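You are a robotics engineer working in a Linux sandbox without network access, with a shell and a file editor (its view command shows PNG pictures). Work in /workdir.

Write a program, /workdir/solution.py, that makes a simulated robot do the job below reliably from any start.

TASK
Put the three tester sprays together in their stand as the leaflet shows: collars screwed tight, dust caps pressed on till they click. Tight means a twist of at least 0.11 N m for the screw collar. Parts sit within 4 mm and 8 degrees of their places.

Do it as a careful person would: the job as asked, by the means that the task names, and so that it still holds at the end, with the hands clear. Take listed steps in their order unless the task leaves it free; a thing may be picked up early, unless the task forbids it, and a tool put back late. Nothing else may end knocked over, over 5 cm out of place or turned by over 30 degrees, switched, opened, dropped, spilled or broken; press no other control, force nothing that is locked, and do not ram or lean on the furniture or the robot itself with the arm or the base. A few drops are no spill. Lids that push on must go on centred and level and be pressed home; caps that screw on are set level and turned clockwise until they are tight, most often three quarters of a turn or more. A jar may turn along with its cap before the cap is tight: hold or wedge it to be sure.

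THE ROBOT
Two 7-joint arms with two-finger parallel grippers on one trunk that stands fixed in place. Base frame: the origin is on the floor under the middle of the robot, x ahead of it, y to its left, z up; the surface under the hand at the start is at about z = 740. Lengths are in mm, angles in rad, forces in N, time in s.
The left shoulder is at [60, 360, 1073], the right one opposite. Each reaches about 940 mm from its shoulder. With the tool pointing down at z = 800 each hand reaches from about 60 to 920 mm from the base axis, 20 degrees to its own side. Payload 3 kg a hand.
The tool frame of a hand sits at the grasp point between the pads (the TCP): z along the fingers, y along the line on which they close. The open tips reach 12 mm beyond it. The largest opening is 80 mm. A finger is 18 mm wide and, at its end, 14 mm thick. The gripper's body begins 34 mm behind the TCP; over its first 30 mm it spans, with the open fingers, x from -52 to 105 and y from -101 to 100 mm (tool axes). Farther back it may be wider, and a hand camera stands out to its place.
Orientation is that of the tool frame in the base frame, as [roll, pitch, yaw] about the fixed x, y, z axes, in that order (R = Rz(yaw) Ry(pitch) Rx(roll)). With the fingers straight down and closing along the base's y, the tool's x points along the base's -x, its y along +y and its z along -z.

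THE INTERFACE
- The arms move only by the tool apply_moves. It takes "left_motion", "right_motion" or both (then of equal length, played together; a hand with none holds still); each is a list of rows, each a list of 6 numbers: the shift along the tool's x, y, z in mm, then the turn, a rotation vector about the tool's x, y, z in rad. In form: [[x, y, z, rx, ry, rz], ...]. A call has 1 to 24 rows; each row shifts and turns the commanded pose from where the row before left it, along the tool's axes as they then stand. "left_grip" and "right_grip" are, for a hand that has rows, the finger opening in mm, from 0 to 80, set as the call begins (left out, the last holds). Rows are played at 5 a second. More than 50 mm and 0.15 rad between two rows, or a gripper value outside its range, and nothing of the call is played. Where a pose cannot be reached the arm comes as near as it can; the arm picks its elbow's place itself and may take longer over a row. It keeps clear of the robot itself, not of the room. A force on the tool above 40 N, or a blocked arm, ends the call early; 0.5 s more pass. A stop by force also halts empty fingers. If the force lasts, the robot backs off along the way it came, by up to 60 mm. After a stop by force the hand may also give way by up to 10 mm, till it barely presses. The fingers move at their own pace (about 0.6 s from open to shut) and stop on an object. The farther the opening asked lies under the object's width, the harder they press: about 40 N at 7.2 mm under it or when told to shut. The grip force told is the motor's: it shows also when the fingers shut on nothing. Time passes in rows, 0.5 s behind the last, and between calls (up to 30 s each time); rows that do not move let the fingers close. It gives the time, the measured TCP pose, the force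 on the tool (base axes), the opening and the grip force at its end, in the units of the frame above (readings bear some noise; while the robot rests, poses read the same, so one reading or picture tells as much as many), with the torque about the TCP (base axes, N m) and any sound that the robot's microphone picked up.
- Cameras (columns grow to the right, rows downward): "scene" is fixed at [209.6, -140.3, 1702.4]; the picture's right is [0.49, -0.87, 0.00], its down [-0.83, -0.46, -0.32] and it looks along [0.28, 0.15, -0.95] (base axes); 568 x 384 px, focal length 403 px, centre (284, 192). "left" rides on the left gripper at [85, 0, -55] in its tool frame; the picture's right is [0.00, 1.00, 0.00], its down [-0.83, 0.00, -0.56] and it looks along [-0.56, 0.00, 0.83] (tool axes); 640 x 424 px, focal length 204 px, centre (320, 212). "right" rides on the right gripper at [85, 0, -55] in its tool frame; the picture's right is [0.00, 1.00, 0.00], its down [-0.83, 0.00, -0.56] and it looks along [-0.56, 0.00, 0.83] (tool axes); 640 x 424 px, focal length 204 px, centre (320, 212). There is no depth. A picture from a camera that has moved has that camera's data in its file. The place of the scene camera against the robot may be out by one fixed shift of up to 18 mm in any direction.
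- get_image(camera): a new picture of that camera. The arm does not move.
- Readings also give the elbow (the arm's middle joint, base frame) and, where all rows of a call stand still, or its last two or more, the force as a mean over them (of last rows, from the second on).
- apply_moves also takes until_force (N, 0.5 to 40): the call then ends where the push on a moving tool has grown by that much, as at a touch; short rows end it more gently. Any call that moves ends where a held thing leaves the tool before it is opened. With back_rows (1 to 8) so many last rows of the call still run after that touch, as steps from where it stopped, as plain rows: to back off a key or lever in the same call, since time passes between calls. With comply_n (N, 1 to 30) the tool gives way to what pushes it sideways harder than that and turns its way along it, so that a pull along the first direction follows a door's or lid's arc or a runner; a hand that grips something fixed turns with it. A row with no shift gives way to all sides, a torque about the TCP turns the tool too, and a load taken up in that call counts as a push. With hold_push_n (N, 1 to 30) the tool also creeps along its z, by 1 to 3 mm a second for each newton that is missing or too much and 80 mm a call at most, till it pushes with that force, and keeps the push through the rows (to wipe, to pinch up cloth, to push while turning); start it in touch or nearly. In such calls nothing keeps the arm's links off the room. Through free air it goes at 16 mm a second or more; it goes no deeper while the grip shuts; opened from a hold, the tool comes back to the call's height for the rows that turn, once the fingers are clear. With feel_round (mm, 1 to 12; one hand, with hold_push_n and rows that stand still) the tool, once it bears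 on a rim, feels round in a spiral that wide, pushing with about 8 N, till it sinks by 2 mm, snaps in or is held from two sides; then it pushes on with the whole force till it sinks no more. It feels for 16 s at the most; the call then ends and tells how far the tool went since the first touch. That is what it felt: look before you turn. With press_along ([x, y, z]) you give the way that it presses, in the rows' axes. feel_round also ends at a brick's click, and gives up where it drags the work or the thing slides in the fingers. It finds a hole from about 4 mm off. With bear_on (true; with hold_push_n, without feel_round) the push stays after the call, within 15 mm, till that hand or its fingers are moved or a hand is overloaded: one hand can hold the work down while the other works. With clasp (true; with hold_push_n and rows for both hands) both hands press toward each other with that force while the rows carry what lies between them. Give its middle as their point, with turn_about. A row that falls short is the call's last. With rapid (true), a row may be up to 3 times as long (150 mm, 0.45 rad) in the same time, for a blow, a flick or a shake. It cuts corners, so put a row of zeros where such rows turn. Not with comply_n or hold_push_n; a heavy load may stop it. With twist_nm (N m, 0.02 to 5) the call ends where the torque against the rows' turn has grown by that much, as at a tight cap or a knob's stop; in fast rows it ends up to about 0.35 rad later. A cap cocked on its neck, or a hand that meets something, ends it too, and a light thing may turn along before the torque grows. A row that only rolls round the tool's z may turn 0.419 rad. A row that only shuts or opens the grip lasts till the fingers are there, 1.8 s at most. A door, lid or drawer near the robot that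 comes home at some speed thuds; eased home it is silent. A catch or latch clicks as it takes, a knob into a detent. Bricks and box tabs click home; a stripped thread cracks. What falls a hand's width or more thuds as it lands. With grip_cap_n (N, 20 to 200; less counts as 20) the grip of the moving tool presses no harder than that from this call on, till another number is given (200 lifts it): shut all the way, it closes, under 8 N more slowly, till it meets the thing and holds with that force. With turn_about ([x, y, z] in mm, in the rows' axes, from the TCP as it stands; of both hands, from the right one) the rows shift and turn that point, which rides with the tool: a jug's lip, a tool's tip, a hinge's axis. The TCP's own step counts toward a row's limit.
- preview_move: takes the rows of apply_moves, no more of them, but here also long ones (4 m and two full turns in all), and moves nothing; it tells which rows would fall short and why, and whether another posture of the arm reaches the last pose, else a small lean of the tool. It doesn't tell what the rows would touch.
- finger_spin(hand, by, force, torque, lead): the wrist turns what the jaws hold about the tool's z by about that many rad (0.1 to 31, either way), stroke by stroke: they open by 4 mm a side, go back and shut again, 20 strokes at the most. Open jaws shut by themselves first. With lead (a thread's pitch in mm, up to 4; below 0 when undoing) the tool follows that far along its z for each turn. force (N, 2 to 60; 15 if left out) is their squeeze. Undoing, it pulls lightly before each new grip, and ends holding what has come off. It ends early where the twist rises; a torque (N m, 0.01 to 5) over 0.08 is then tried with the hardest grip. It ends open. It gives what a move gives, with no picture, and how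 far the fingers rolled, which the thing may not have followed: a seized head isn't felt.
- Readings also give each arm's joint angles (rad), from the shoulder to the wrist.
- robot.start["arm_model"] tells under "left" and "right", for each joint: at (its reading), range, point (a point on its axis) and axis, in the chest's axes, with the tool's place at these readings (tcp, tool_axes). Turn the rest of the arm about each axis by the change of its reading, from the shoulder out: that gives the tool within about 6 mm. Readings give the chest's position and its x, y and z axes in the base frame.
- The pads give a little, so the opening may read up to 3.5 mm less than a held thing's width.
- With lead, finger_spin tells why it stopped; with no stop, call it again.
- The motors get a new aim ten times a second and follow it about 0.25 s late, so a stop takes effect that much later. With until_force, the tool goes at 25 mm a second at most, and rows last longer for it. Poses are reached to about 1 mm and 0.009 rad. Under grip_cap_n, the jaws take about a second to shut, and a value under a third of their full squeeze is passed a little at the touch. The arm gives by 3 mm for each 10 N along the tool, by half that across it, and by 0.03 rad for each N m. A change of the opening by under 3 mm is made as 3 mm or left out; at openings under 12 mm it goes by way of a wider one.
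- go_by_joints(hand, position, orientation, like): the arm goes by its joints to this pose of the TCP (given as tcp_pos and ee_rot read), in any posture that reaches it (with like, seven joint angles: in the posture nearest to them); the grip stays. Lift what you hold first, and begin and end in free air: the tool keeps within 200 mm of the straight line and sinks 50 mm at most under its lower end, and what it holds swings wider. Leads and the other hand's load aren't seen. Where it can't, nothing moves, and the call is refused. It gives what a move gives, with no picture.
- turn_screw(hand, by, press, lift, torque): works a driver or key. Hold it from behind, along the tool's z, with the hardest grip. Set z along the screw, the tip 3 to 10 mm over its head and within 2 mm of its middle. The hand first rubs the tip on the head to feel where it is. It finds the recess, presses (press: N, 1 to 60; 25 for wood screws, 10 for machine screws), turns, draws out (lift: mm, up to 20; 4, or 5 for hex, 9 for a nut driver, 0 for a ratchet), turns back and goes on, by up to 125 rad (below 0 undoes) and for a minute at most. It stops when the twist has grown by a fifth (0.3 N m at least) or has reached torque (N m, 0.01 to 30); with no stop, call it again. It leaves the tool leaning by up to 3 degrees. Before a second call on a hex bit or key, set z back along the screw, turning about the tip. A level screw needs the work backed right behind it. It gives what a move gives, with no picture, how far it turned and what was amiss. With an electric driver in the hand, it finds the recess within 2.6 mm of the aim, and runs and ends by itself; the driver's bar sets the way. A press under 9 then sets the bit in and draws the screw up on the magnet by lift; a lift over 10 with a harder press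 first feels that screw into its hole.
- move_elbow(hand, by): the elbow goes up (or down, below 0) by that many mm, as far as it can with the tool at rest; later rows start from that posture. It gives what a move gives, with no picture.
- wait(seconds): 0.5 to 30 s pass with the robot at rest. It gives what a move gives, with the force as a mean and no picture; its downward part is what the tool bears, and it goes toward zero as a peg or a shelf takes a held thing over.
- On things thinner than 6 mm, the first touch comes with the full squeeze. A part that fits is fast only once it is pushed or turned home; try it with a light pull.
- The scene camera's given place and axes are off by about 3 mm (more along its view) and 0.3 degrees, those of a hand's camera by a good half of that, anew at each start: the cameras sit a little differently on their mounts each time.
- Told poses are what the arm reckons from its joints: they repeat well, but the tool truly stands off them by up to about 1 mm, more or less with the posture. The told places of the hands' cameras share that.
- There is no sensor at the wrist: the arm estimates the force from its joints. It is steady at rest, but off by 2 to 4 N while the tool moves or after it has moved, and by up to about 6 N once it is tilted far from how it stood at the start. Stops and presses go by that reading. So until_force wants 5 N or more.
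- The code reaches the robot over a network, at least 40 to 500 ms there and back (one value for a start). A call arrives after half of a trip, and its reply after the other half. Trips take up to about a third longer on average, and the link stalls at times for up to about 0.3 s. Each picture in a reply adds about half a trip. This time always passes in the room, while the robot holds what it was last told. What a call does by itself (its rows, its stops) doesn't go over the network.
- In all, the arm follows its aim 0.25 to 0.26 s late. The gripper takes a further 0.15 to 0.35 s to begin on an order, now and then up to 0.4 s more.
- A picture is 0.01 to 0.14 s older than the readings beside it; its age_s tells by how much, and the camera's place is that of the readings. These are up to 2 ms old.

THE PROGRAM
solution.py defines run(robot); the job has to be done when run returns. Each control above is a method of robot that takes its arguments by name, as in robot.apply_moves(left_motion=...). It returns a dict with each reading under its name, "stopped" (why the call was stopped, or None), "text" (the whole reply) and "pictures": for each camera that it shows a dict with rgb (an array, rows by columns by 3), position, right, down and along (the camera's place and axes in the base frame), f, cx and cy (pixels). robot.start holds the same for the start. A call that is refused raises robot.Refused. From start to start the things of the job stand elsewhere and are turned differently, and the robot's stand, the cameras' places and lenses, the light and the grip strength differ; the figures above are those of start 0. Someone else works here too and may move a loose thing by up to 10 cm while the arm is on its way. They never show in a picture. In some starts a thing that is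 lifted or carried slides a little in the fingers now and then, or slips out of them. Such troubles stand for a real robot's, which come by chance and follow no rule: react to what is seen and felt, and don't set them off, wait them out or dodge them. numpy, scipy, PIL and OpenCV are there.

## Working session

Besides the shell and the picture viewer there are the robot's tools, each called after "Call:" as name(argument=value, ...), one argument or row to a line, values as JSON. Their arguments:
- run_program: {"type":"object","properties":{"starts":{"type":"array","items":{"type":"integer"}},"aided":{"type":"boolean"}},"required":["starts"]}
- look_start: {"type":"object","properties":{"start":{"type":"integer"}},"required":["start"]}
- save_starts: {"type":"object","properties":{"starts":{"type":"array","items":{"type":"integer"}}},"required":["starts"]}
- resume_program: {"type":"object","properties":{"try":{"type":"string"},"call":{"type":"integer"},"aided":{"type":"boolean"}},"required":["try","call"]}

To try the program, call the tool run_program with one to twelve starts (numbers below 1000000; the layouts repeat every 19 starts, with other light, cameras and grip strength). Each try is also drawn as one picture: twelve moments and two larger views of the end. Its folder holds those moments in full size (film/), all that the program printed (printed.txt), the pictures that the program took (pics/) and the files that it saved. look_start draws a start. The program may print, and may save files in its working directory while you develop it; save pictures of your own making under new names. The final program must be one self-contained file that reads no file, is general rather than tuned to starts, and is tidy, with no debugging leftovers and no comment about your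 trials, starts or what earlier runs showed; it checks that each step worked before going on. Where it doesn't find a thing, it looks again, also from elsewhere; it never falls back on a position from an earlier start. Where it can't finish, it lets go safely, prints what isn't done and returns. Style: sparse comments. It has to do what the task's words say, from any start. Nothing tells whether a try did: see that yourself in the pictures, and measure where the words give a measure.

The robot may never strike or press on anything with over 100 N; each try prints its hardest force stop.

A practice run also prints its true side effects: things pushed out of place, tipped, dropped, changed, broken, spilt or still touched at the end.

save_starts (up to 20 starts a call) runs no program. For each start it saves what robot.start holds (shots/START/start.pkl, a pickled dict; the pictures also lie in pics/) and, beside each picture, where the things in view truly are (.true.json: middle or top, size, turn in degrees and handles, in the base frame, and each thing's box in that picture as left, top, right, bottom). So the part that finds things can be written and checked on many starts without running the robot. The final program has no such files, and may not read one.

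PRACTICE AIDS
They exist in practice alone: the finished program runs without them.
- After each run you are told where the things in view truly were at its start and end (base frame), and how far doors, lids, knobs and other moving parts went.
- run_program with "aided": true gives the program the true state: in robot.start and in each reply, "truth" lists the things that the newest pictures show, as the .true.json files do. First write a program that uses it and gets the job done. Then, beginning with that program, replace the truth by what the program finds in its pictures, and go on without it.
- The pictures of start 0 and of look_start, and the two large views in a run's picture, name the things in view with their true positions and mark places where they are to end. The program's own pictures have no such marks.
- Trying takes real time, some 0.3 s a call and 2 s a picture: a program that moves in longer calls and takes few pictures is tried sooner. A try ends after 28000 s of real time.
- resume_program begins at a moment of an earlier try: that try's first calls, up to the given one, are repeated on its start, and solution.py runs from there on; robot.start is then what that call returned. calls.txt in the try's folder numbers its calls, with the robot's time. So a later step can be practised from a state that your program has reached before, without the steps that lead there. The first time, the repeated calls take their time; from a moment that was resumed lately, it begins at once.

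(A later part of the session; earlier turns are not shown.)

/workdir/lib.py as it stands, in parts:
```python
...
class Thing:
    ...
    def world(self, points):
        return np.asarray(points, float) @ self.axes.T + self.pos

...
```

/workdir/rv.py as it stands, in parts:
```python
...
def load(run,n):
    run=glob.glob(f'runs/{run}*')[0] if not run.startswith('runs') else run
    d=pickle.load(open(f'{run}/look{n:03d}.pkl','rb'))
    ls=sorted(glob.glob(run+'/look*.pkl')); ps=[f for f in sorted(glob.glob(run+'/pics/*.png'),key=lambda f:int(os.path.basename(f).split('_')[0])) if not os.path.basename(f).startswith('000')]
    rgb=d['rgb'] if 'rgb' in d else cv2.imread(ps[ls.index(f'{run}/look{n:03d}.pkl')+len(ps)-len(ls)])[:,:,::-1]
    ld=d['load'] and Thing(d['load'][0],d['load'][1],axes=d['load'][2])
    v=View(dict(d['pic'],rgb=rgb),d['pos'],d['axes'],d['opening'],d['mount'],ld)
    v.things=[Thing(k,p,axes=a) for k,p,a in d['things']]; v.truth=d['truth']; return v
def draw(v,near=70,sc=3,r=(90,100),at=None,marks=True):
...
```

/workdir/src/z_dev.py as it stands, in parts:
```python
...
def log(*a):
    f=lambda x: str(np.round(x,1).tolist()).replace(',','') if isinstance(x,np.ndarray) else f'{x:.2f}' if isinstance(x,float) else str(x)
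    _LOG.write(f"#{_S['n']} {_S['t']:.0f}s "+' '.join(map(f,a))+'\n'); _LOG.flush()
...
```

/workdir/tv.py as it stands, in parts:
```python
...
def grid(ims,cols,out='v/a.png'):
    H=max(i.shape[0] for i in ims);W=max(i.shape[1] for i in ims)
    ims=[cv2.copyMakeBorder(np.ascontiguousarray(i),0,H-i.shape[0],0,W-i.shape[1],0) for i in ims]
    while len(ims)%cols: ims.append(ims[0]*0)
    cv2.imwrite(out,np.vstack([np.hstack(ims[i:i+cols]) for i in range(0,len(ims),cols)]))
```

```bash
cd /workdir && cat > lg.sh <<'EOF'
#!/bin/sh
# lg.sh run start from to : log lines by call number
awk -v a=$3 -v b=$4 '/^#/{n=substr($1,2)+0; if(n>=a&&n<=b)print}' runs/$1_start$2/log.txt | sed -e "s/'until_force'/uf/; s/stopped in row/row/; s/(left hand)//; s/(right hand)//; s/the torque grew by the amount asked.*/TWIST/; s/ tilt 0$//" | cut -c1-${5:-175}
EOF
chmod +x lg.sh; ./lg.sh 019 1 112 170; echo =====; ./lg.sh 019 2 95 117; echo ====; ./lg.sh 019 3 90 133
```

```text
#112 189s     l 1 {'grip': 23.0} [731.2 -27.8 888.5] yaw 2.723 F [-0.6 0.4 0.0] Mz 0.13 op 23.00 
#114 191s   locate pump 1 True n 79 sh 0.98 d [-1.5 -0.2] 0.0 at [729.6 -27.4 760.0] TRUE[0.4 -0.6 0.0] dyaw 2.0
#114 191s PICK pump left cost 14 at [776. 141. 754.] yaw -31 pitch 10 to [ 724. -105.  760.] seat real 335
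#115 193s     l 6 {'grip': 36.0} [776.6 140.9 958.5] yaw 2.595 F [-0.5 -0.1 0.4] Mz -0.02 op 36.00 
#116 193s   locate pump 1 True n 69 sh 0.97 d [1.6 1.5] 0.0 at [778.0 142.5 754.0] TRUE[-1.0 0.5 0.0] dyaw 1.4
#118 195s   locate pump 2 True n 155 sh 0.92 d [-0.4 0.4] 0.0 at [777.6 142.9 754.0] TRUE[-0.6 0.1 0.0] dyaw 1.4
#119 197s     l 7 {uf: 8} [778.6 142.1 881.8] yaw 2.595 F [-0.1 1.0 -0.7] Mz 0.09 op 36.00 
#120 198s     l 1 {'grip': 0.0} [778.5 142.1 881.7] yaw 2.595 F [-0.1 1.1 -0.8] Mz 0.09 op 13.20 
#121 200s PLACE pump real 351
#123 203s   inhand pump n 125 sh 0.61 dfoot [-0.3 0.0 0.2] dpitch -0.8 before TRUE[-0.9 -0.0 0.1] dy after TRUE[-1.1 0.1 0.3] dyaw 1.3
#123 203s   locate stand 1 True n 936 sh 0.83 d [0.4 0.2] -0.0 at [717.6 -26.1 740.0] TRUE[-0.6 0.1 0.0] dyaw 0.2
#123 203s   locate orange 1 True n 84 sh 0.72 d [-0.7 -0.1] 0.1 at [724.1 -104.0 750.0] TRUE[-0.1 -0.0 0.0] dyaw 0.0
#123 203s   presence cap [750.9 -275.0 740.0] 46 0.55
#125 205s   inhand pump n 113 sh 0.50 dfoot [11.0 -0.0 -2.2] dpitch 4.6 before TRUE[-1.1 -0.2 0.0] dy after TRUE[4.1 -2.6 0.0] dyaw 0.4
#125 205s   locate stand 2 True n 1868 sh 0.82 d [-0.1 -0.1] 0.0 at [717.5 -26.2 740.0] TRUE[-0.5 0.2 0.0] dyaw 0.2
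#125 205s   locate orange 2 True n 161 sh 0.71 d [0.0 0.0] -0.4 at [724.0 -104.1 750.0] TRUE[-0.0 0.1 0.0] dyaw 0.5
#125 205s SINK  real 361
#128 210s     l 16 {uf: 6} [730.3 -106.4 979.0] yaw 2.719 F [0.6 -0.5 1.9] Mz -0.04 op 13.20 row 4 : TOUCH
#131 213s     l 16 {uf: 6} [727.0 -105.4 979.8] yaw 2.719 F [-0.8 -0.7 2.8] Mz 0.04 op 13.20 row 2 : TOUCH
#134 216s     l 16 {uf: 6} [724.0 -104.9 980.4] yaw 2.719 F [-1.3 0.0 2.0] Mz -0.04 op 13.20 row 1 : TOUCH
#137 219s     l 16 {uf: 6} [725.8 -101.0 979.9] yaw 2.721 F [0.5 1.5 -0.1] Mz 0.13 op 13.20 row 2 : TOUCH
#140 222s     l 16 {uf: 6} [721.9 -102.0 980.9] yaw 2.719 F [0.4 -1.8 1.1] Mz 0.15 op 13.20 row 2 : TOUCH
#143 225s     l 16 {uf: 6} [725.1 -109.2 979.5] yaw 2.719 F [0.5 -0.5 0.8] Mz -0.13 op 13.20 row 2 : TOUCH
#146 228s     l 16 {uf: 6} [720.7 -106.2 980.6] yaw 2.721 F [0.5 -0.9 0.8] Mz 0.06 op 13.20 row 2 : TOUCH
#150 232s     l 16 {uf: 6} [730.4 -102.5 978.9] yaw 2.714 F [-0.8 1.4 1.4] Mz 0.11 op 13.20 row 2 : TOUCH
#153 235s     l 16 {uf: 6} [720.2 -104.4 981.2] yaw 2.714 F [0.4 0.6 1.5] Mz -0.02 op 13.20 row 2 : TOUCH
#156 238s     l 16 {uf: 6} [730.0 -110.4 978.9] yaw 2.723 F [1.1 -0.2 1.3] Mz 0.07 op 13.20 row 2 : TOUCH
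#159 241s     l 16 {uf: 6} [723.3 -109.7 979.8] yaw 2.724 F [-0.5 1.0 1.3] Mz -0.05 op 13.20 row 2 : TOUCH
#162 244s     l 16 {uf: 6} [719.2 -102.0 981.5] yaw 2.714 F [-0.9 -0.2 1.5] Mz -0.05 op 13.20 row 2 : TOUCH
#165 250s     l 16 {uf: 6} [733.4 -107.9 903.1] yaw 2.723 F [-0.3 -1.1 -0.8] Mz 0.21 op 13.20 row 10 : TOUCH
#169 254s     l 9 {uf: 6} [726.5 -104.6 902.3] yaw 2.724 F [1.9 0.5 1.9] Mz -0.04 op 13.20 row 4 : TOUCH
#170 255s TROUBLE in sink the pump did not reach its place
#170 255s TROUBLE in place the pump did not reach its place
#170 255s Traceback (most recent call last):
#170 255s END real 487
=====
#95 185s   inhand pump n 94 sh 0.50 dfoot [13.7 0.0 -1.2] dpitch 6.0 before TRUE[0.9 0.5 0.4] dyaw after TRUE[7.0 -1.9 -0.5] dyaw 0.2
#95 185s   locate stand 1 True n 658 sh 0.73 d [-1.0 -0.8] 0.1 at [656.0 -73.6 740.0] TRUE[-1.0 1.6 0.0] dyaw -0.1
#95 185s   locate purple 1 True n 81 sh 0.81 d [-0.1 1.3] -1.6 at [671.5 3.5 750.0] TRUE[-0.5 0.5 0.0] dyaw 1.1
#97 188s   inhand pump n 80 sh 0.38 dfoot [9.7 0.0 -4.2] dpitch 3.3 before TRUE[7.3 -2.4 0.2] dya after TRUE[7.3 -2.4 0.2] dyaw -1.0 tilt 6
#97 188s   locate stand 2 True n 1349 sh 0.73 d [-0.1 0.0] 0.0 at [655.9 -73.6 740.0] TRUE[-0.9 1.6 0.0] dyaw -0.1
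#97 188s   locate purple 2 True n 183 sh 0.87 d [-0.3 0.0] -0.7 at [671.1 3.6 750.0] TRUE[-0.1 0.4 0.0] dyaw 1.7
#97 188s SINK  real 302
#98 191s     l 16 {uf: 6} [672.1 3.1 978.3] yaw 2.761 F [-0.8 -0.9 1.5] Mz -0.07 op 13.10 row 4 : TOUCH
#101 196s     l 16 {uf: 6} [669.5 4.6 978.5] yaw 2.762 F [0.0 0.1 2.0] Mz -0.09 op 13.10 row 2 : TOUCH
#104 202s     l 16 {uf: 6} [672.8 7.5 913.8] yaw 2.756 F [1.4 0.9 3.0] Mz -0.16 op 13.10 row 8 : TOUCH
#107 207s     l 12 {uf: 6} [670.7 3.6 902.0] yaw 2.761 F [3.8 -0.3 1.3] Mz -0.06 op 12.90 row 6 : TOUCH
#110 211s     l 10 {uf: 6} [668.4 5.8 903.9] yaw 2.756 F [4.0 0.4 1.8] Mz -0.09 op 12.90 row 3 : TOUCH
#114 217s     l 10 {uf: 6} [675.0 1.2 891.4] yaw 2.756 F [2.1 -0.2 2.1] Mz -0.01 op 12.90 row 7 : TOUCH
#115 219s     l 1 {'grip': 23.0} [674.5 1.1 890.9] yaw 2.756 F [-0.1 -1.1 2.0] Mz -0.11 op 23.00 
#117 221s   locate pump 1 False n 0 sh 0.00 d [0.0 0.0] 0.0 at [675.2 0.2 760.0] TRUE[-3.2 102.8 -6.0] dyaw 1.4
#117 221s TROUBLE in place the pump is not where it was
#117 221s Traceback (most recent call last):
#117 221s END real 389
====
#91 152s   inhand pump n 102 sh 0.53 dfoot [0.0 0.0 0.0] dpitch 0.0 before TRUE[2.2 -2.0 0.2] dya after TRUE[2.2 -2.1 0.3] dyaw 0.3 tilt 4
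#91 152s   locate stand 2 True n 1565 sh 0.79 d [-0.1 0.1] 0.0 at [703.0 1.7 740.0] TRUE[-1.0 0.3 0.0] dyaw 0.4
#91 152s   locate green 2 True n 194 sh 0.89 d [-0.1 -0.0] -0.1 at [715.5 0.9 750.0] TRUE[-0.5 0.1 0.0] dyaw 0.9
#91 152s SINK  real 256
#93 155s     l 16 {uf: 6} [715.0 0.5 995.8] yaw 2.559 F [-0.9 0.1 2.7] Mz 0.11 op 13.20 row 2 : TOUCH
#96 159s     l 16 {uf: 6} [719.4 -1.4 979.3] yaw 2.553 F [1.1 1.0 0.8] Mz 0.06 op 13.20 row 3 : TOUCH
#99 162s     l 16 {uf: 6} [715.8 0.9 980.2] yaw 2.562 F [-1.5 0.9 0.7] Mz -0.01 op 13.20 row 2 : TOUCH
#102 165s     l 16 {uf: 6} [713.8 1.5 980.9] yaw 2.553 F [1.0 0.4 2.3] Mz 0.00 op 13.20 row 2 : TOUCH
#105 168s     l 16 {uf: 6} [716.6 3.8 980.7] yaw 2.562 F [-0.3 0.9 0.3] Mz 0.04 op 13.20 row 2 : TOUCH
#108 171s     l 16 {uf: 6} [713.2 3.6 981.1] yaw 2.555 F [0.3 0.5 2.4] Mz 0.02 op 13.20 row 2 : TOUCH
#111 174s     l 16 {uf: 6} [711.1 2.6 981.6] yaw 2.557 F [-1.0 0.1 2.0] Mz 0.06 op 13.20 row 2 : TOUCH
#114 178s     l 16 {uf: 6} [714.0 -3.7 979.9] yaw 2.557 F [-0.7 0.2 0.3] Mz 0.10 op 13.20 row 2 : TOUCH
#117 180s     l 16 {uf: 6} [710.9 -1.2 980.7] yaw 2.555 F [-1.7 0.4 1.4] Mz 0.13 op 13.20 row 2 : TOUCH
#120 183s     l 16 {uf: 6} [713.1 6.7 981.2] yaw 2.557 F [0.8 0.9 1.0] Mz 0.07 op 13.20 row 2 : TOUCH
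#123 187s     l 16 {uf: 6} [720.6 2.2 979.2] yaw 2.557 F [-0.4 0.7 0.2] Mz 0.18 op 13.20 row 2 : TOUCH
#126 190s     l 16 {uf: 6} [718.8 -3.9 979.4] yaw 2.557 F [-0.7 -0.2 0.7] Mz 0.06 op 13.20 row 2 : TOUCH
#129 192s     l 16 {uf: 6} [709.8 5.7 982.0] yaw 2.566 F [2.4 -1.2 1.0] Mz -0.09 op 13.20 row 2 : TOUCH
#132 196s     l 16 {uf: 6} [710.1 -0.0 981.2] yaw 2.557 F [0.2 0.1 1.3] Mz 0.07 op 13.20 row 2 : TOUCH
#133 196s TROUBLE in sink the pump did not reach its place
#133 196s TROUBLE in place the pump did not reach its place
#133 196s Traceback (most recent call last):
#133 196s END real 372
```

```bash
cd /workdir && cat rv.py; grep -h "inhand pump" runs/019_start*/log.txt | cut -c1-150
```

```text
from tv import *
import sys,os
def load(run,n):
    run=glob.glob(f'runs/{run}*')[0] if not run.startswith('runs') else run
    d=pickle.load(open(f'{run}/look{n:03d}.pkl','rb'))
    ls=sorted(glob.glob(run+'/look*.pkl')); ps=[f for f in sorted(glob.glob(run+'/pics/*.png'),key=lambda f:int(os.path.basename(f).split('_')[0])) if not os.path.basename(f).startswith('000')]
    rgb=d['rgb'] if 'rgb' in d else cv2.imread(ps[ls.index(f'{run}/look{n:03d}.pkl')+len(ps)-len(ls)])[:,:,::-1]
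    ld=d['load'] and Thing(d['load'][0],d['load'][1],axes=d['load'][2])
    v=View(dict(d['pic'],rgb=rgb),d['pos'],d['axes'],d['opening'],d['mount'],ld)
    v.things=[Thing(k,p,axes=a) for k,p,a in d['things']]; v.truth=d['truth']; return v
def draw(v,near=70,sc=3,r=(90,100),at=None,marks=True):
    c=v.hand.world([0,0,25]) if at is None else at
    T=[t for t in v.things if norm((t.pos-v.hand.pos)[:2])<near]+([v.load] if v.load else [])
    im=overlay(v,[],sc,around(v,c,r),rot=False); x0,y0=around(v,c,r)[:2]
    for t in T*marks:
        ol=v.outline(t,v.things)
        for tone,pts,n in ol:
            for q in v.project(t.world(pts)): cv2.circle(im,tuple(np.round(((q-[x0,y0])*sc-.5)*8).astype(int)),7,(0,0,255),-1,cv2.LINE_AA,3)
        for q in v.edges(t,ol,2.5)[2]: cv2.circle(im,tuple(np.round(((q-[x0,y0])*sc-.5)*8).astype(int)),7,(0,255,255),-1,cv2.LINE_AA,3)
    return im[::-1,::-1]
if __name__=='__main__':
    grid([draw(load(sys.argv[1],int(n))) for n in sys.argv[2:]],3)
#71 129s   inhand pump n 118 sh 0.66 dfoot [0.2 -0.0 0.4] dpitch -0.1 before TRUE[-1.1 -0.8 0.1] dy after TRUE[-1.3 -0.8 0.5] dyaw -0.1 tilt 0
#73 132s   inhand pump n 99 sh 0.56 dfoot [0.4 -0.0 0.0] dpitch 0.1 before TRUE[-1.1 0.2 -0.0] dy after TRUE[-1.4 0.2 -0.0] dyaw 0.4 tilt 0
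#88 165s   inhand pump n 124 sh 0.70 dfoot [-0.7 0.0 0.3] dpitch -0.4 before TRUE[-2.0 0.4 -0.7] dy after TRUE[-1.2 0.4 -0.4] dyaw -0.0 tilt 0
#90 168s   inhand pump n 103 sh 0.58 dfoot [1.5 -0.0 0.2] dpitch 0.5 before TRUE[-0.8 -0.2 0.3] dy after TRUE[-2.3 -0.1 0.6] dyaw -0.0 tilt 0
#106 202s   inhand pump n 122 sh 0.68 dfoot [0.3 -0.0 -0.7] dpitch -0.3 before TRUE[-1.1 0.1 0.3] dya after TRUE[-1.4 0.1 -0.3] dyaw 0.8 tilt 0
#108 204s   inhand pump n 105 sh 0.58 dfoot [1.3 -0.0 0.2] dpitch 0.4 before TRUE[-1.4 -0.1 -0.6] d after TRUE[-2.8 -0.0 -0.4] dyaw 0.8 tilt 0
#90 152s   inhand pump n 110 sh 0.61 dfoot [-0.3 -0.0 0.7] dpitch -0.7 before TRUE[-0.7 -0.4 0.3] dy after TRUE[-1.0 -0.4 0.9] dyaw 1.1 tilt 0
#92 154s   inhand pump n 108 sh 0.57 dfoot [6.9 0.0 -2.3] dpitch 1.8 before TRUE[-0.6 -0.4 0.3] dy after TRUE[6.3 -0.9 -1.9] dyaw 1.2 tilt 0
#106 177s   inhand pump n 123 sh 0.69 dfoot [-0.8 0.0 -0.3] dpitch -0.8 before TRUE[0.4 -0.2 -0.3] dy after TRUE[-0.3 0.1 -0.6] dyaw 1.1 tilt 0
#108 179s   inhand pump n 104 sh 0.55 dfoot [5.1 -0.0 -0.9] dpitch 2.3 before TRUE[-0.3 0.2 -0.8] dy after TRUE[1.9 -0.7 -1.6] dyaw 1.0 tilt 0
#123 203s   inhand pump n 125 sh 0.61 dfoot [-0.3 0.0 0.2] dpitch -0.8 before TRUE[-0.9 -0.0 0.1] dy after TRUE[-1.1 0.1 0.3] dyaw 1.3 tilt 0
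#125 205s   inhand pump n 113 sh 0.50 dfoot [11.0 -0.0 -2.2] dpitch 4.6 before TRUE[-1.1 -0.2 0.0] dy after TRUE[4.1 -2.6 0.0] dyaw 0.4 tilt 0
#95 185s   inhand pump n 94 sh 0.50 dfoot [13.7 0.0 -1.2] dpitch 6.0 before TRUE[0.9 0.5 0.4] dyaw after TRUE[7.0 -1.9 -0.5] dyaw 0.2 tilt 0
#97 188s   inhand pump n 80 sh 0.38 dfoot [9.7 0.0 -4.2] dpitch 3.3 before TRUE[7.3 -2.4 0.2] dya after TRUE[7.3 -2.4 0.2] dyaw -1.0 tilt 6
#74 126s   inhand pump n 116 sh 0.64 dfoot [-0.2 0.0 -0.3] dpitch -0.9 before TRUE[-0.4 -0.5 -0.2] d after TRUE[-0.5 -0.5 -0.6] dyaw 0.5 tilt 0
#76 128s   inhand pump n 107 sh 0.58 dfoot [1.0 0.0 -0.5] dpitch -0.4 before TRUE[-1.0 0.0 -0.8] dy after TRUE[-0.1 -0.4 -1.3] dyaw 0.4 tilt 0
#89 150s   inhand pump n 113 sh 0.60 dfoot [9.3 0.0 0.4] dpitch 4.0 before TRUE[-0.8 0.8 -0.8] dy after TRUE[2.9 -1.7 -0.2] dyaw 0.4 tilt 0
#91 152s   inhand pump n 102 sh 0.53 dfoot [0.0 0.0 0.0] dpitch 0.0 before TRUE[2.2 -2.0 0.2] dya after TRUE[2.2 -2.1 0.3] dyaw 0.3 tilt 4
```

```bash
cd /workdir && export OMP_NUM_THREADS=1 && cat > r2.py <<'EOF'
from rv import *
ims=[]
for a in sys.argv[1:]:
    run,n=a.split(':'); v=load(run,int(n)); ims.append(draw(v,near=60,sc=4,r=(60,90),at=v.hand.world([0,0,70])))
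grid(ims,3)
EOF
python3 r2.py 019_start1:125 019_start2:95 019_start3:89
```

```text
(no output)
```

View /workdir/v/a.png

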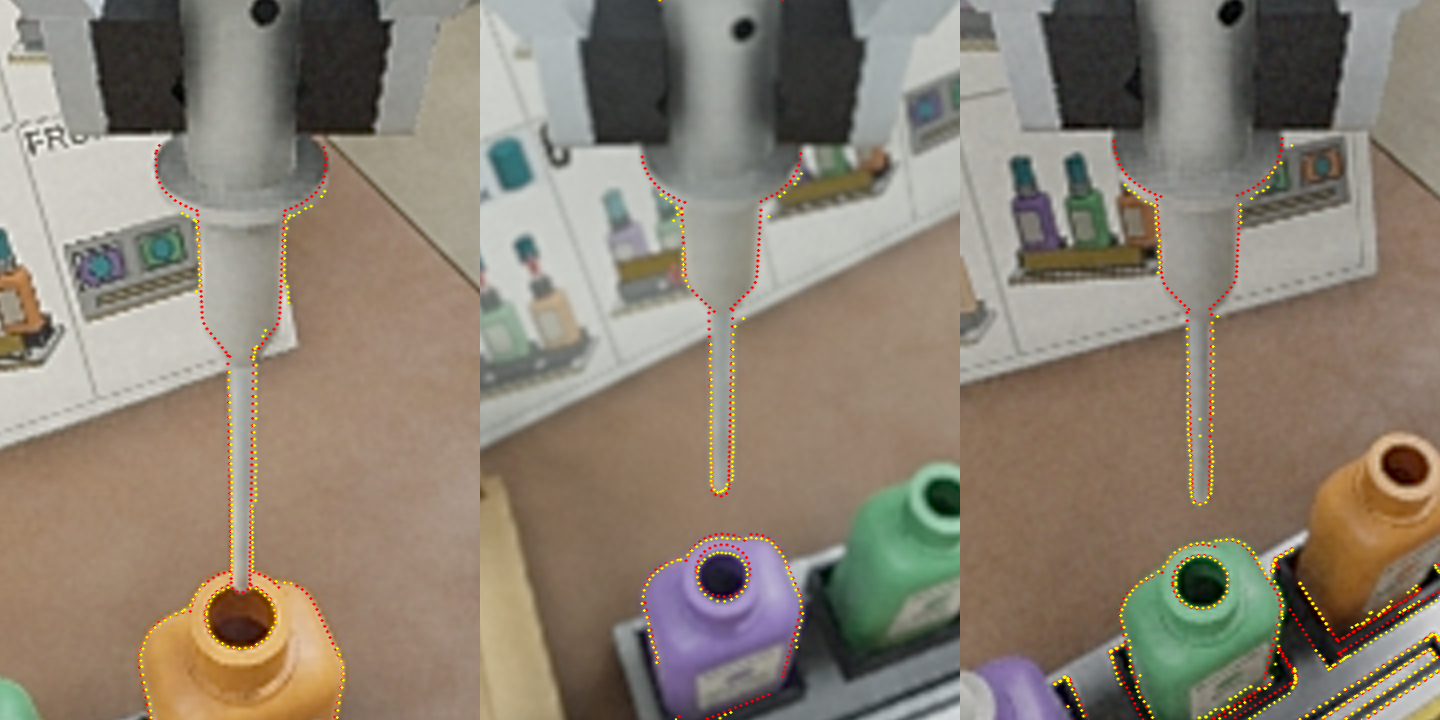

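```bash
cd /workdir && grep -h "inhand [^p]" runs/019_start*/log.txt | sed -e 's/ dyaw.*after/ after/; s/ dya*w* after/ after/' | cut -c1-130; grep -h "presence" runs/019_start*/log.txt | cut -c1-100 | head -30; grep -h "^#[0-9]* [0-9]*s PICK" runs/019_start*/log.txt | cut -c1-130
```

```text
#23 46s   inhand orange n 78 sh 0.60 dfoot [0.0 0.0 -0.3] dpitch 0.1 before TRUE[1.2 -0.0 -0.1] after TRUE[1.3 -0.0 -0.5] dyaw -0.
#25 49s   inhand orange n 89 sh 0.68 dfoot [0.5 -0.0 -0.6] dpitch 0.8 before TRUE[1.0 0.6 -0.9] after TRUE[1.6 0.6 -1.4] dyaw -0.6
#39 73s   inhand green n 96 sh 0.75 dfoot [-0.2 -0.0 -1.2] dpitch 1.2 before TRUE[-0.8 -1.5 -0.0] d after TRUE[-0.7 -1.3 -1.2] dya
#41 75s   inhand green n 103 sh 0.81 dfoot [-0.3 -0.0 -0.4] dpitch 1.1 before TRUE[-1.0 -1.5 -0.7] d after TRUE[-1.0 -1.1 -1.1] dy
#123 234s   inhand collar n 96 sh 0.96 dfoot [-0.6 -0.0 -0.2] dpitch -0.0 before TRUE[0.7 0.1 0.3] after TRUE[0.2 0.4 0.1] dyaw -4
#125 236s   inhand collar n 95 sh 0.95 dfoot [0.0 0.0 0.0] dpitch -0.0 before TRUE[0.1 -0.3 -0.6] after TRUE[0.1 -0.3 -0.6] dyaw -
#41 75s   inhand green n 134 sh 0.77 dfoot [-0.7 0.0 1.7] dpitch 0.0 before TRUE[0.3 1.2 -0.5] after TRUE[-0.4 1.2 1.3] dyaw 0.2 t
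#43 77s   inhand green n 121 sh 0.70 dfoot [-0.0 -0.0 -0.1] dpitch -0.1 before TRUE[0.4 1.6 2.0] after TRUE[0.4 1.6 1.8] dyaw 0.2 
#57 99s   inhand orange n 95 sh 0.73 dfoot [1.3 0.0 -0.7] dpitch 2.8 before TRUE[1.1 1.4 -0.1] after TRUE[1.0 -0.1 -0.8] dyaw 0.3 
#59 101s   inhand orange n 85 sh 0.65 dfoot [0.2 0.0 -0.0] dpitch 0.2 before TRUE[1.3 -0.2 -0.1] after TRUE[1.3 -0.0 -0.1] dyaw 0.
#24 55s   inhand cap n 89 sh 0.98 dfoot [0.1 0.0 0.6] dpitch -0.0 before TRUE[-0.6 0.7 -0.6] after TRUE[-0.6 0.8 0.1] dyaw -42.2 t
#26 58s   inhand cap n 86 sh 0.95 dfoot [0.3 0.0 -0.1] dpitch 0.0 before TRUE[-0.8 0.8 0.2] after TRUE[-0.7 1.0 0.0] dyaw -42.3 ti
#42 86s   inhand green n 107 sh 0.72 dfoot [-0.7 0.0 0.5] dpitch -0.1 before TRUE[0.8 0.9 0.4] after TRUE[0.1 0.9 0.9] dyaw -1.2 t
#44 89s   inhand green n 122 sh 0.71 dfoot [-0.5 -0.0 1.2] dpitch -0.5 before TRUE[-0.4 0.4 0.4] after TRUE[-0.9 0.5 1.7] dyaw -0.
#77 149s   inhand orange n 103 sh 0.73 dfoot [-0.7 0.0 0.9] dpitch 0.4 before TRUE[-1.4 1.5 0.2] after TRUE[-1.5 0.8 1.1] dyaw -1.
#79 152s   inhand orange n 129 sh 0.77 dfoot [-0.3 0.0 1.2] dpitch 0.2 before TRUE[-1.2 0.6 0.5] after TRUE[-1.2 0.2 1.8] dyaw -0.
#23 41s   inhand orange n 84 sh 0.60 dfoot [0.5 0.0 -0.1] dpitch 0.2 before TRUE[-0.3 -0.1 -0.3] d after TRUE[0.2 -0.1 -0.3] dyaw 
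#25 43s   inhand orange n 84 sh 0.60 dfoot [0.0 0.0 -0.3] dpitch 0.1 before TRUE[0.9 -0.0 0.1] after TRUE[1.0 -0.0 -0.2] dyaw 0.3 
#39 72s   inhand green n 92 sh 0.71 dfoot [0.7 -0.0 -1.1] dpitch 1.5 before TRUE[0.1 -0.3 0.3] after TRUE[0.2 0.3 -0.8] dyaw 0.9 t
#41 74s   inhand green n 89 sh 0.69 dfoot [-0.7 -0.0 -0.0] dpitch 0.8 before TRUE[0.2 -0.1 -0.9] after TRUE[0.1 -0.7 -0.9] dyaw 0.
#63 115s   presence cap [509.8 79.2 740.0] 71 0.53
#17 39s   presence stand [715.8 -27.1 740.0] 135 0.32
#123 203s   presence cap [750.9 -275.0 740.0] 46 0.55
#17 42s   presence purple [731.4 -238.5 740.0] 173 0.31
#14 25s PICK orange left cost 1 at [ 466. -211.  740.] yaw 10 pitch 0 to [622.  95. 750.] seat real 38
#30 57s PICK green left cost 1 at [375. -36. 740.] yaw -86 pitch 0 to [618.  17. 750.] seat real 88
#45 83s PICK purple left cost 1 at [ 340. -138.  740.] yaw -101 pitch 0 to [614. -60. 750.] seat real 133
#61 109s PICK pump left cost 7 at [554. 234. 754.] yaw -2 pitch 0 to [614. -60. 760.] seat real 183
#77 142s PICK pump left cost 8 at [650. 231. 754.] yaw -2 pitch 0 to [620.  17. 760.] seat real 233
#95 179s PICK pump left cost 8 at [602. 233. 754.] yaw -2 pitch 0 to [624.  95. 760.] seat real 294
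#114 217s PICK collar left cost 0 at [373. 122. 740.] yaw -40 pitch 0 to [616. -61. 863.] seat real 362
#14 23s PICK purple right cost 13 at [835. -96. 740.] yaw 12 pitch 28 to [510. 360. 740.] spot real 38
#32 61s PICK green right cost 1 at [ 570. -200.  740.] yaw 8 pitch 0 to [728. -28. 750.] seat real 92
#48 85s PICK orange right cost 2 at [539. -21. 740.] yaw 86 pitch 0 to [ 723. -106.  750.] seat real 134
#65 110s PICK purple left cost 5 at [509. 359. 740.] yaw 104 pitch 0 to [733.  50. 750.] seat real 182
#81 138s PICK pump left cost 5 at [682. 160. 754.] yaw -11 pitch 0 to [736.  51. 760.] seat real 232
#97 165s PICK pump left cost 7 at [729. 151. 754.] yaw -31 pitch 0 to [730. -27. 760.] seat real 278
#114 191s PICK pump left cost 14 at [776. 141. 754.] yaw -31 pitch 10 to [ 724. -105.  760.] seat real 335
#14 27s PICK cap right cost 2 at [ 770. -155.  740.] yaw 30 pitch 0 to [495. 135. 740.] spot real 39
#32 67s PICK green right cost 5 at [758.  22. 740.] yaw 83 pitch 0 to [669. -73. 750.] seat real 94
#50 100s PICK purple right cost 2 at [ 731. -239.  740.] yaw 73 pitch 0 to [671.   5. 750.] seat real 147
#68 132s PICK orange right cost 2 at [ 440. -182.  740.] yaw 103 pitch 0 to [ 667. -151.  750.] seat real 207
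#85 163s PICK pump left cost 6 at [720. 100. 754.] yaw -21 pitch 0 to [672.   5. 760.] seat real 258
#14 22s PICK orange left cost 8 at [803.  30. 740.] yaw -10 pitch 10 to [709. -77. 750.] seat real 39
#29 50s PICK green right cost 3 at [ 765. -160.  740.] yaw -17 pitch 0 to [715.   1. 750.] seat real 83
#47 82s PICK purple right cost 4 at [ 655. -160.  740.] yaw 26 pitch 0 to [720.  79. 750.] seat real 138
#64 108s PICK pump left cost 6 at [741. 204. 754.] yaw -6 pitch 0 to [720.  80. 760.] seat real 188
#80 138s PICK pump left cost 6 at [694. 193. 754.] yaw -16 pitch 0 to [716.   1. 760.] seat real 232
```

```bash
cd /workdir && head -12 runs/019_start1/calls.txt | cut -c1-200; sed -n '128,131p' runs/019_start0/calls.txt | cut -c1-200;  ls runs/019_start1 | head -20; ./lg.sh 019 1 0 50 150 | grep -v locate | head -40
```

```text
1 3.6 s apply_moves
2 5.4 s apply_moves
3 5.5 s get_image
4 7.7 s apply_moves
5 7.8 s get_image
6 10.5 s apply_moves
7 10.6 s get_image
8 14.5 s apply_moves
9 17.5 s apply_moves
10 17.6 s get_image
11 19.9 s apply_moves
12 20.0 s get_image
128 243.5 s apply_moves
129 249.1 s apply_moves
130 250.1 s apply_moves
131 251.3 s apply_moves
calls.txt
film
film.png
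log.txt
look003.pkl
look005.pkl
look007.pkl
look010.pkl
look012.pkl
look014.pkl
look017.pkl
look019.pkl
look024.pkl
look026.pkl
look032.pkl
look034.pkl
look036.pkl
look041.pkl
look043.pkl
look048.pkl
#0 0s SURVEY  real 0
#2 5s     r 6 {'grip': 80.0} [399.7 -169.9 1045.1] yaw 3.138 F [-1.1 0.0 1.6] Mz 0.03 op 79.90 
#4 8s     r 8 {'grip': 80.0} [659.6 -169.9 1044.8] yaw 3.138 F [-2.6 0.0 -1.4] Mz 0.13 op 79.90 
#6 10s     r 10 {'grip': 80.0} [560.1 0.0 1044.7] yaw -2.096 F [0.1 0.3 0.8] Mz -0.03 op 79.90 
#9 18s     l 12 {'grip': 80.0} [399.8 169.9 1045.0] yaw -3.140 F [0.0 -0.4 1.8] Mz -0.11 op 79.90 
#11 20s     l 8 {'grip': 80.0} [659.7 170.8 1045.2] yaw -3.140 F [0.3 0.4 0.1] Mz -0.19 op 79.90 
#13 23s     l 10 {'grip': 80.0} [559.8 0.4 1045.5] yaw 2.094 F [2.9 0.2 0.3] Mz 0.05 op 79.90 
#14 23s PICK purple right cost 13 at [835. -96. 740.] yaw 12 pitch 28 to [510. 360. 740.] spot real 38
#16 39s     r 18 {'grip': 72.0} [834.6 -95.0 923.6] yaw -2.937 F [-0.1 0.4 -1.4] Mz -0.02 op 72.00 
#17 39s   presence stand [715.8 -27.1 740.0] 135 0.32
#20 44s     r 10 {uf: 8} [835.5 -94.8 828.1] yaw -2.883 F [-0.8 -1.0 0.2] Mz -0.07 op 72.00 
#21 46s     r 1 {'grip': 0.0} [835.4 -94.8 828.2] yaw -2.883 F [-0.3 -0.7 0.0] Mz -0.05 op 49.70 
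#22 47s PLACE purple real 63
#24 52s   inhand purple n 131 sh 0.86 dfoot [-0.2 0.0 0.4] dpitch 0.6 before TRUE[-0.7 1.6 -0.7] dy after TRUE[-1.1 1.5 -0.4] dyaw 0.8
#26 54s   inhand purple n 125 sh 0.81 dfoot [-0.0 -0.0 0.1] dpitch 0.5 before TRUE[-1.1 0.8 0.2] dya after TRUE[-1.2 0.8 0.2] dyaw 0.4
#26 54s SINK  real 80
#29 58s     r 8 {uf: 6} [508.5 359.2 828.3] yaw -2.939 F [-0.9 -1.3 2.3] Mz -0.11 op 49.70 row 8 : TOUCH
#30 59s     r 1 {'grip': 59.0} [508.6 359.0 828.1] yaw -2.939 F [-0.8 -1.4 2.0] Mz -0.09 op 59.80 
#32 61s PICK green right cost 1 at [ 570. -200.  740.] yaw 8 pitch 0 to [728. -28. 750.] seat real 92
#33 65s     r 15 {'grip': 72.0} [570.3 -199.5 923.8] yaw -3.002 F [-0.7 0.9 -0.8] Mz -0.04 op 71.80 
#37 70s     r 10 {uf: 8} [570.7 -199.0 829.1] yaw -2.971 F [-1.5 1.8 1.0] Mz 0.08 op 71.80 
#38 72s     r 1 {'grip': 0.0} [570.6 -199.0 828.7] yaw -2.969 F [0.3 1.6 0.1] Mz 0.01 op 49.70 
#39 73s PLACE green real 108
#41 75s   inhand green n 134 sh 0.77 dfoot [-0.7 0.0 1.7] dpitch 0.0 before TRUE[0.3 1.2 -0.5] dya after TRUE[-0.4 1.2 1.3] dyaw 0.2
#43 77s   inhand green n 121 sh 0.70 dfoot [-0.0 -0.0 -0.1] dpitch -0.1 before TRUE[0.4 1.6 2.0] dyaw after TRUE[0.4 1.6 1.8] dyaw 0.2
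#43 77s SINK  real 119
#45 82s     r 13 {uf: 6} [728.6 -27.1 838.6] yaw 3.068 F [-0.6 0.9 0.6] Mz -0.11 op 49.70 row 13 : TOUCH
#46 83s     r 1 {'grip': 59.0} [729.2 -28.1 838.8] yaw 3.068 F [-0.7 -0.1 2.3] Mz -0.16 op 59.80 
#48 85s PICK orange right cost 2 at [539. -21. 740.] yaw 86 pitch 0 to [ 723. -106.  750.] seat real 134
#49 89s     r 14 {'grip': 58.0} [539.2 -20.9 924.0] yaw -1.641 F [-1.0 0.4 -2.1] Mz -0.03 op 59.80 
```

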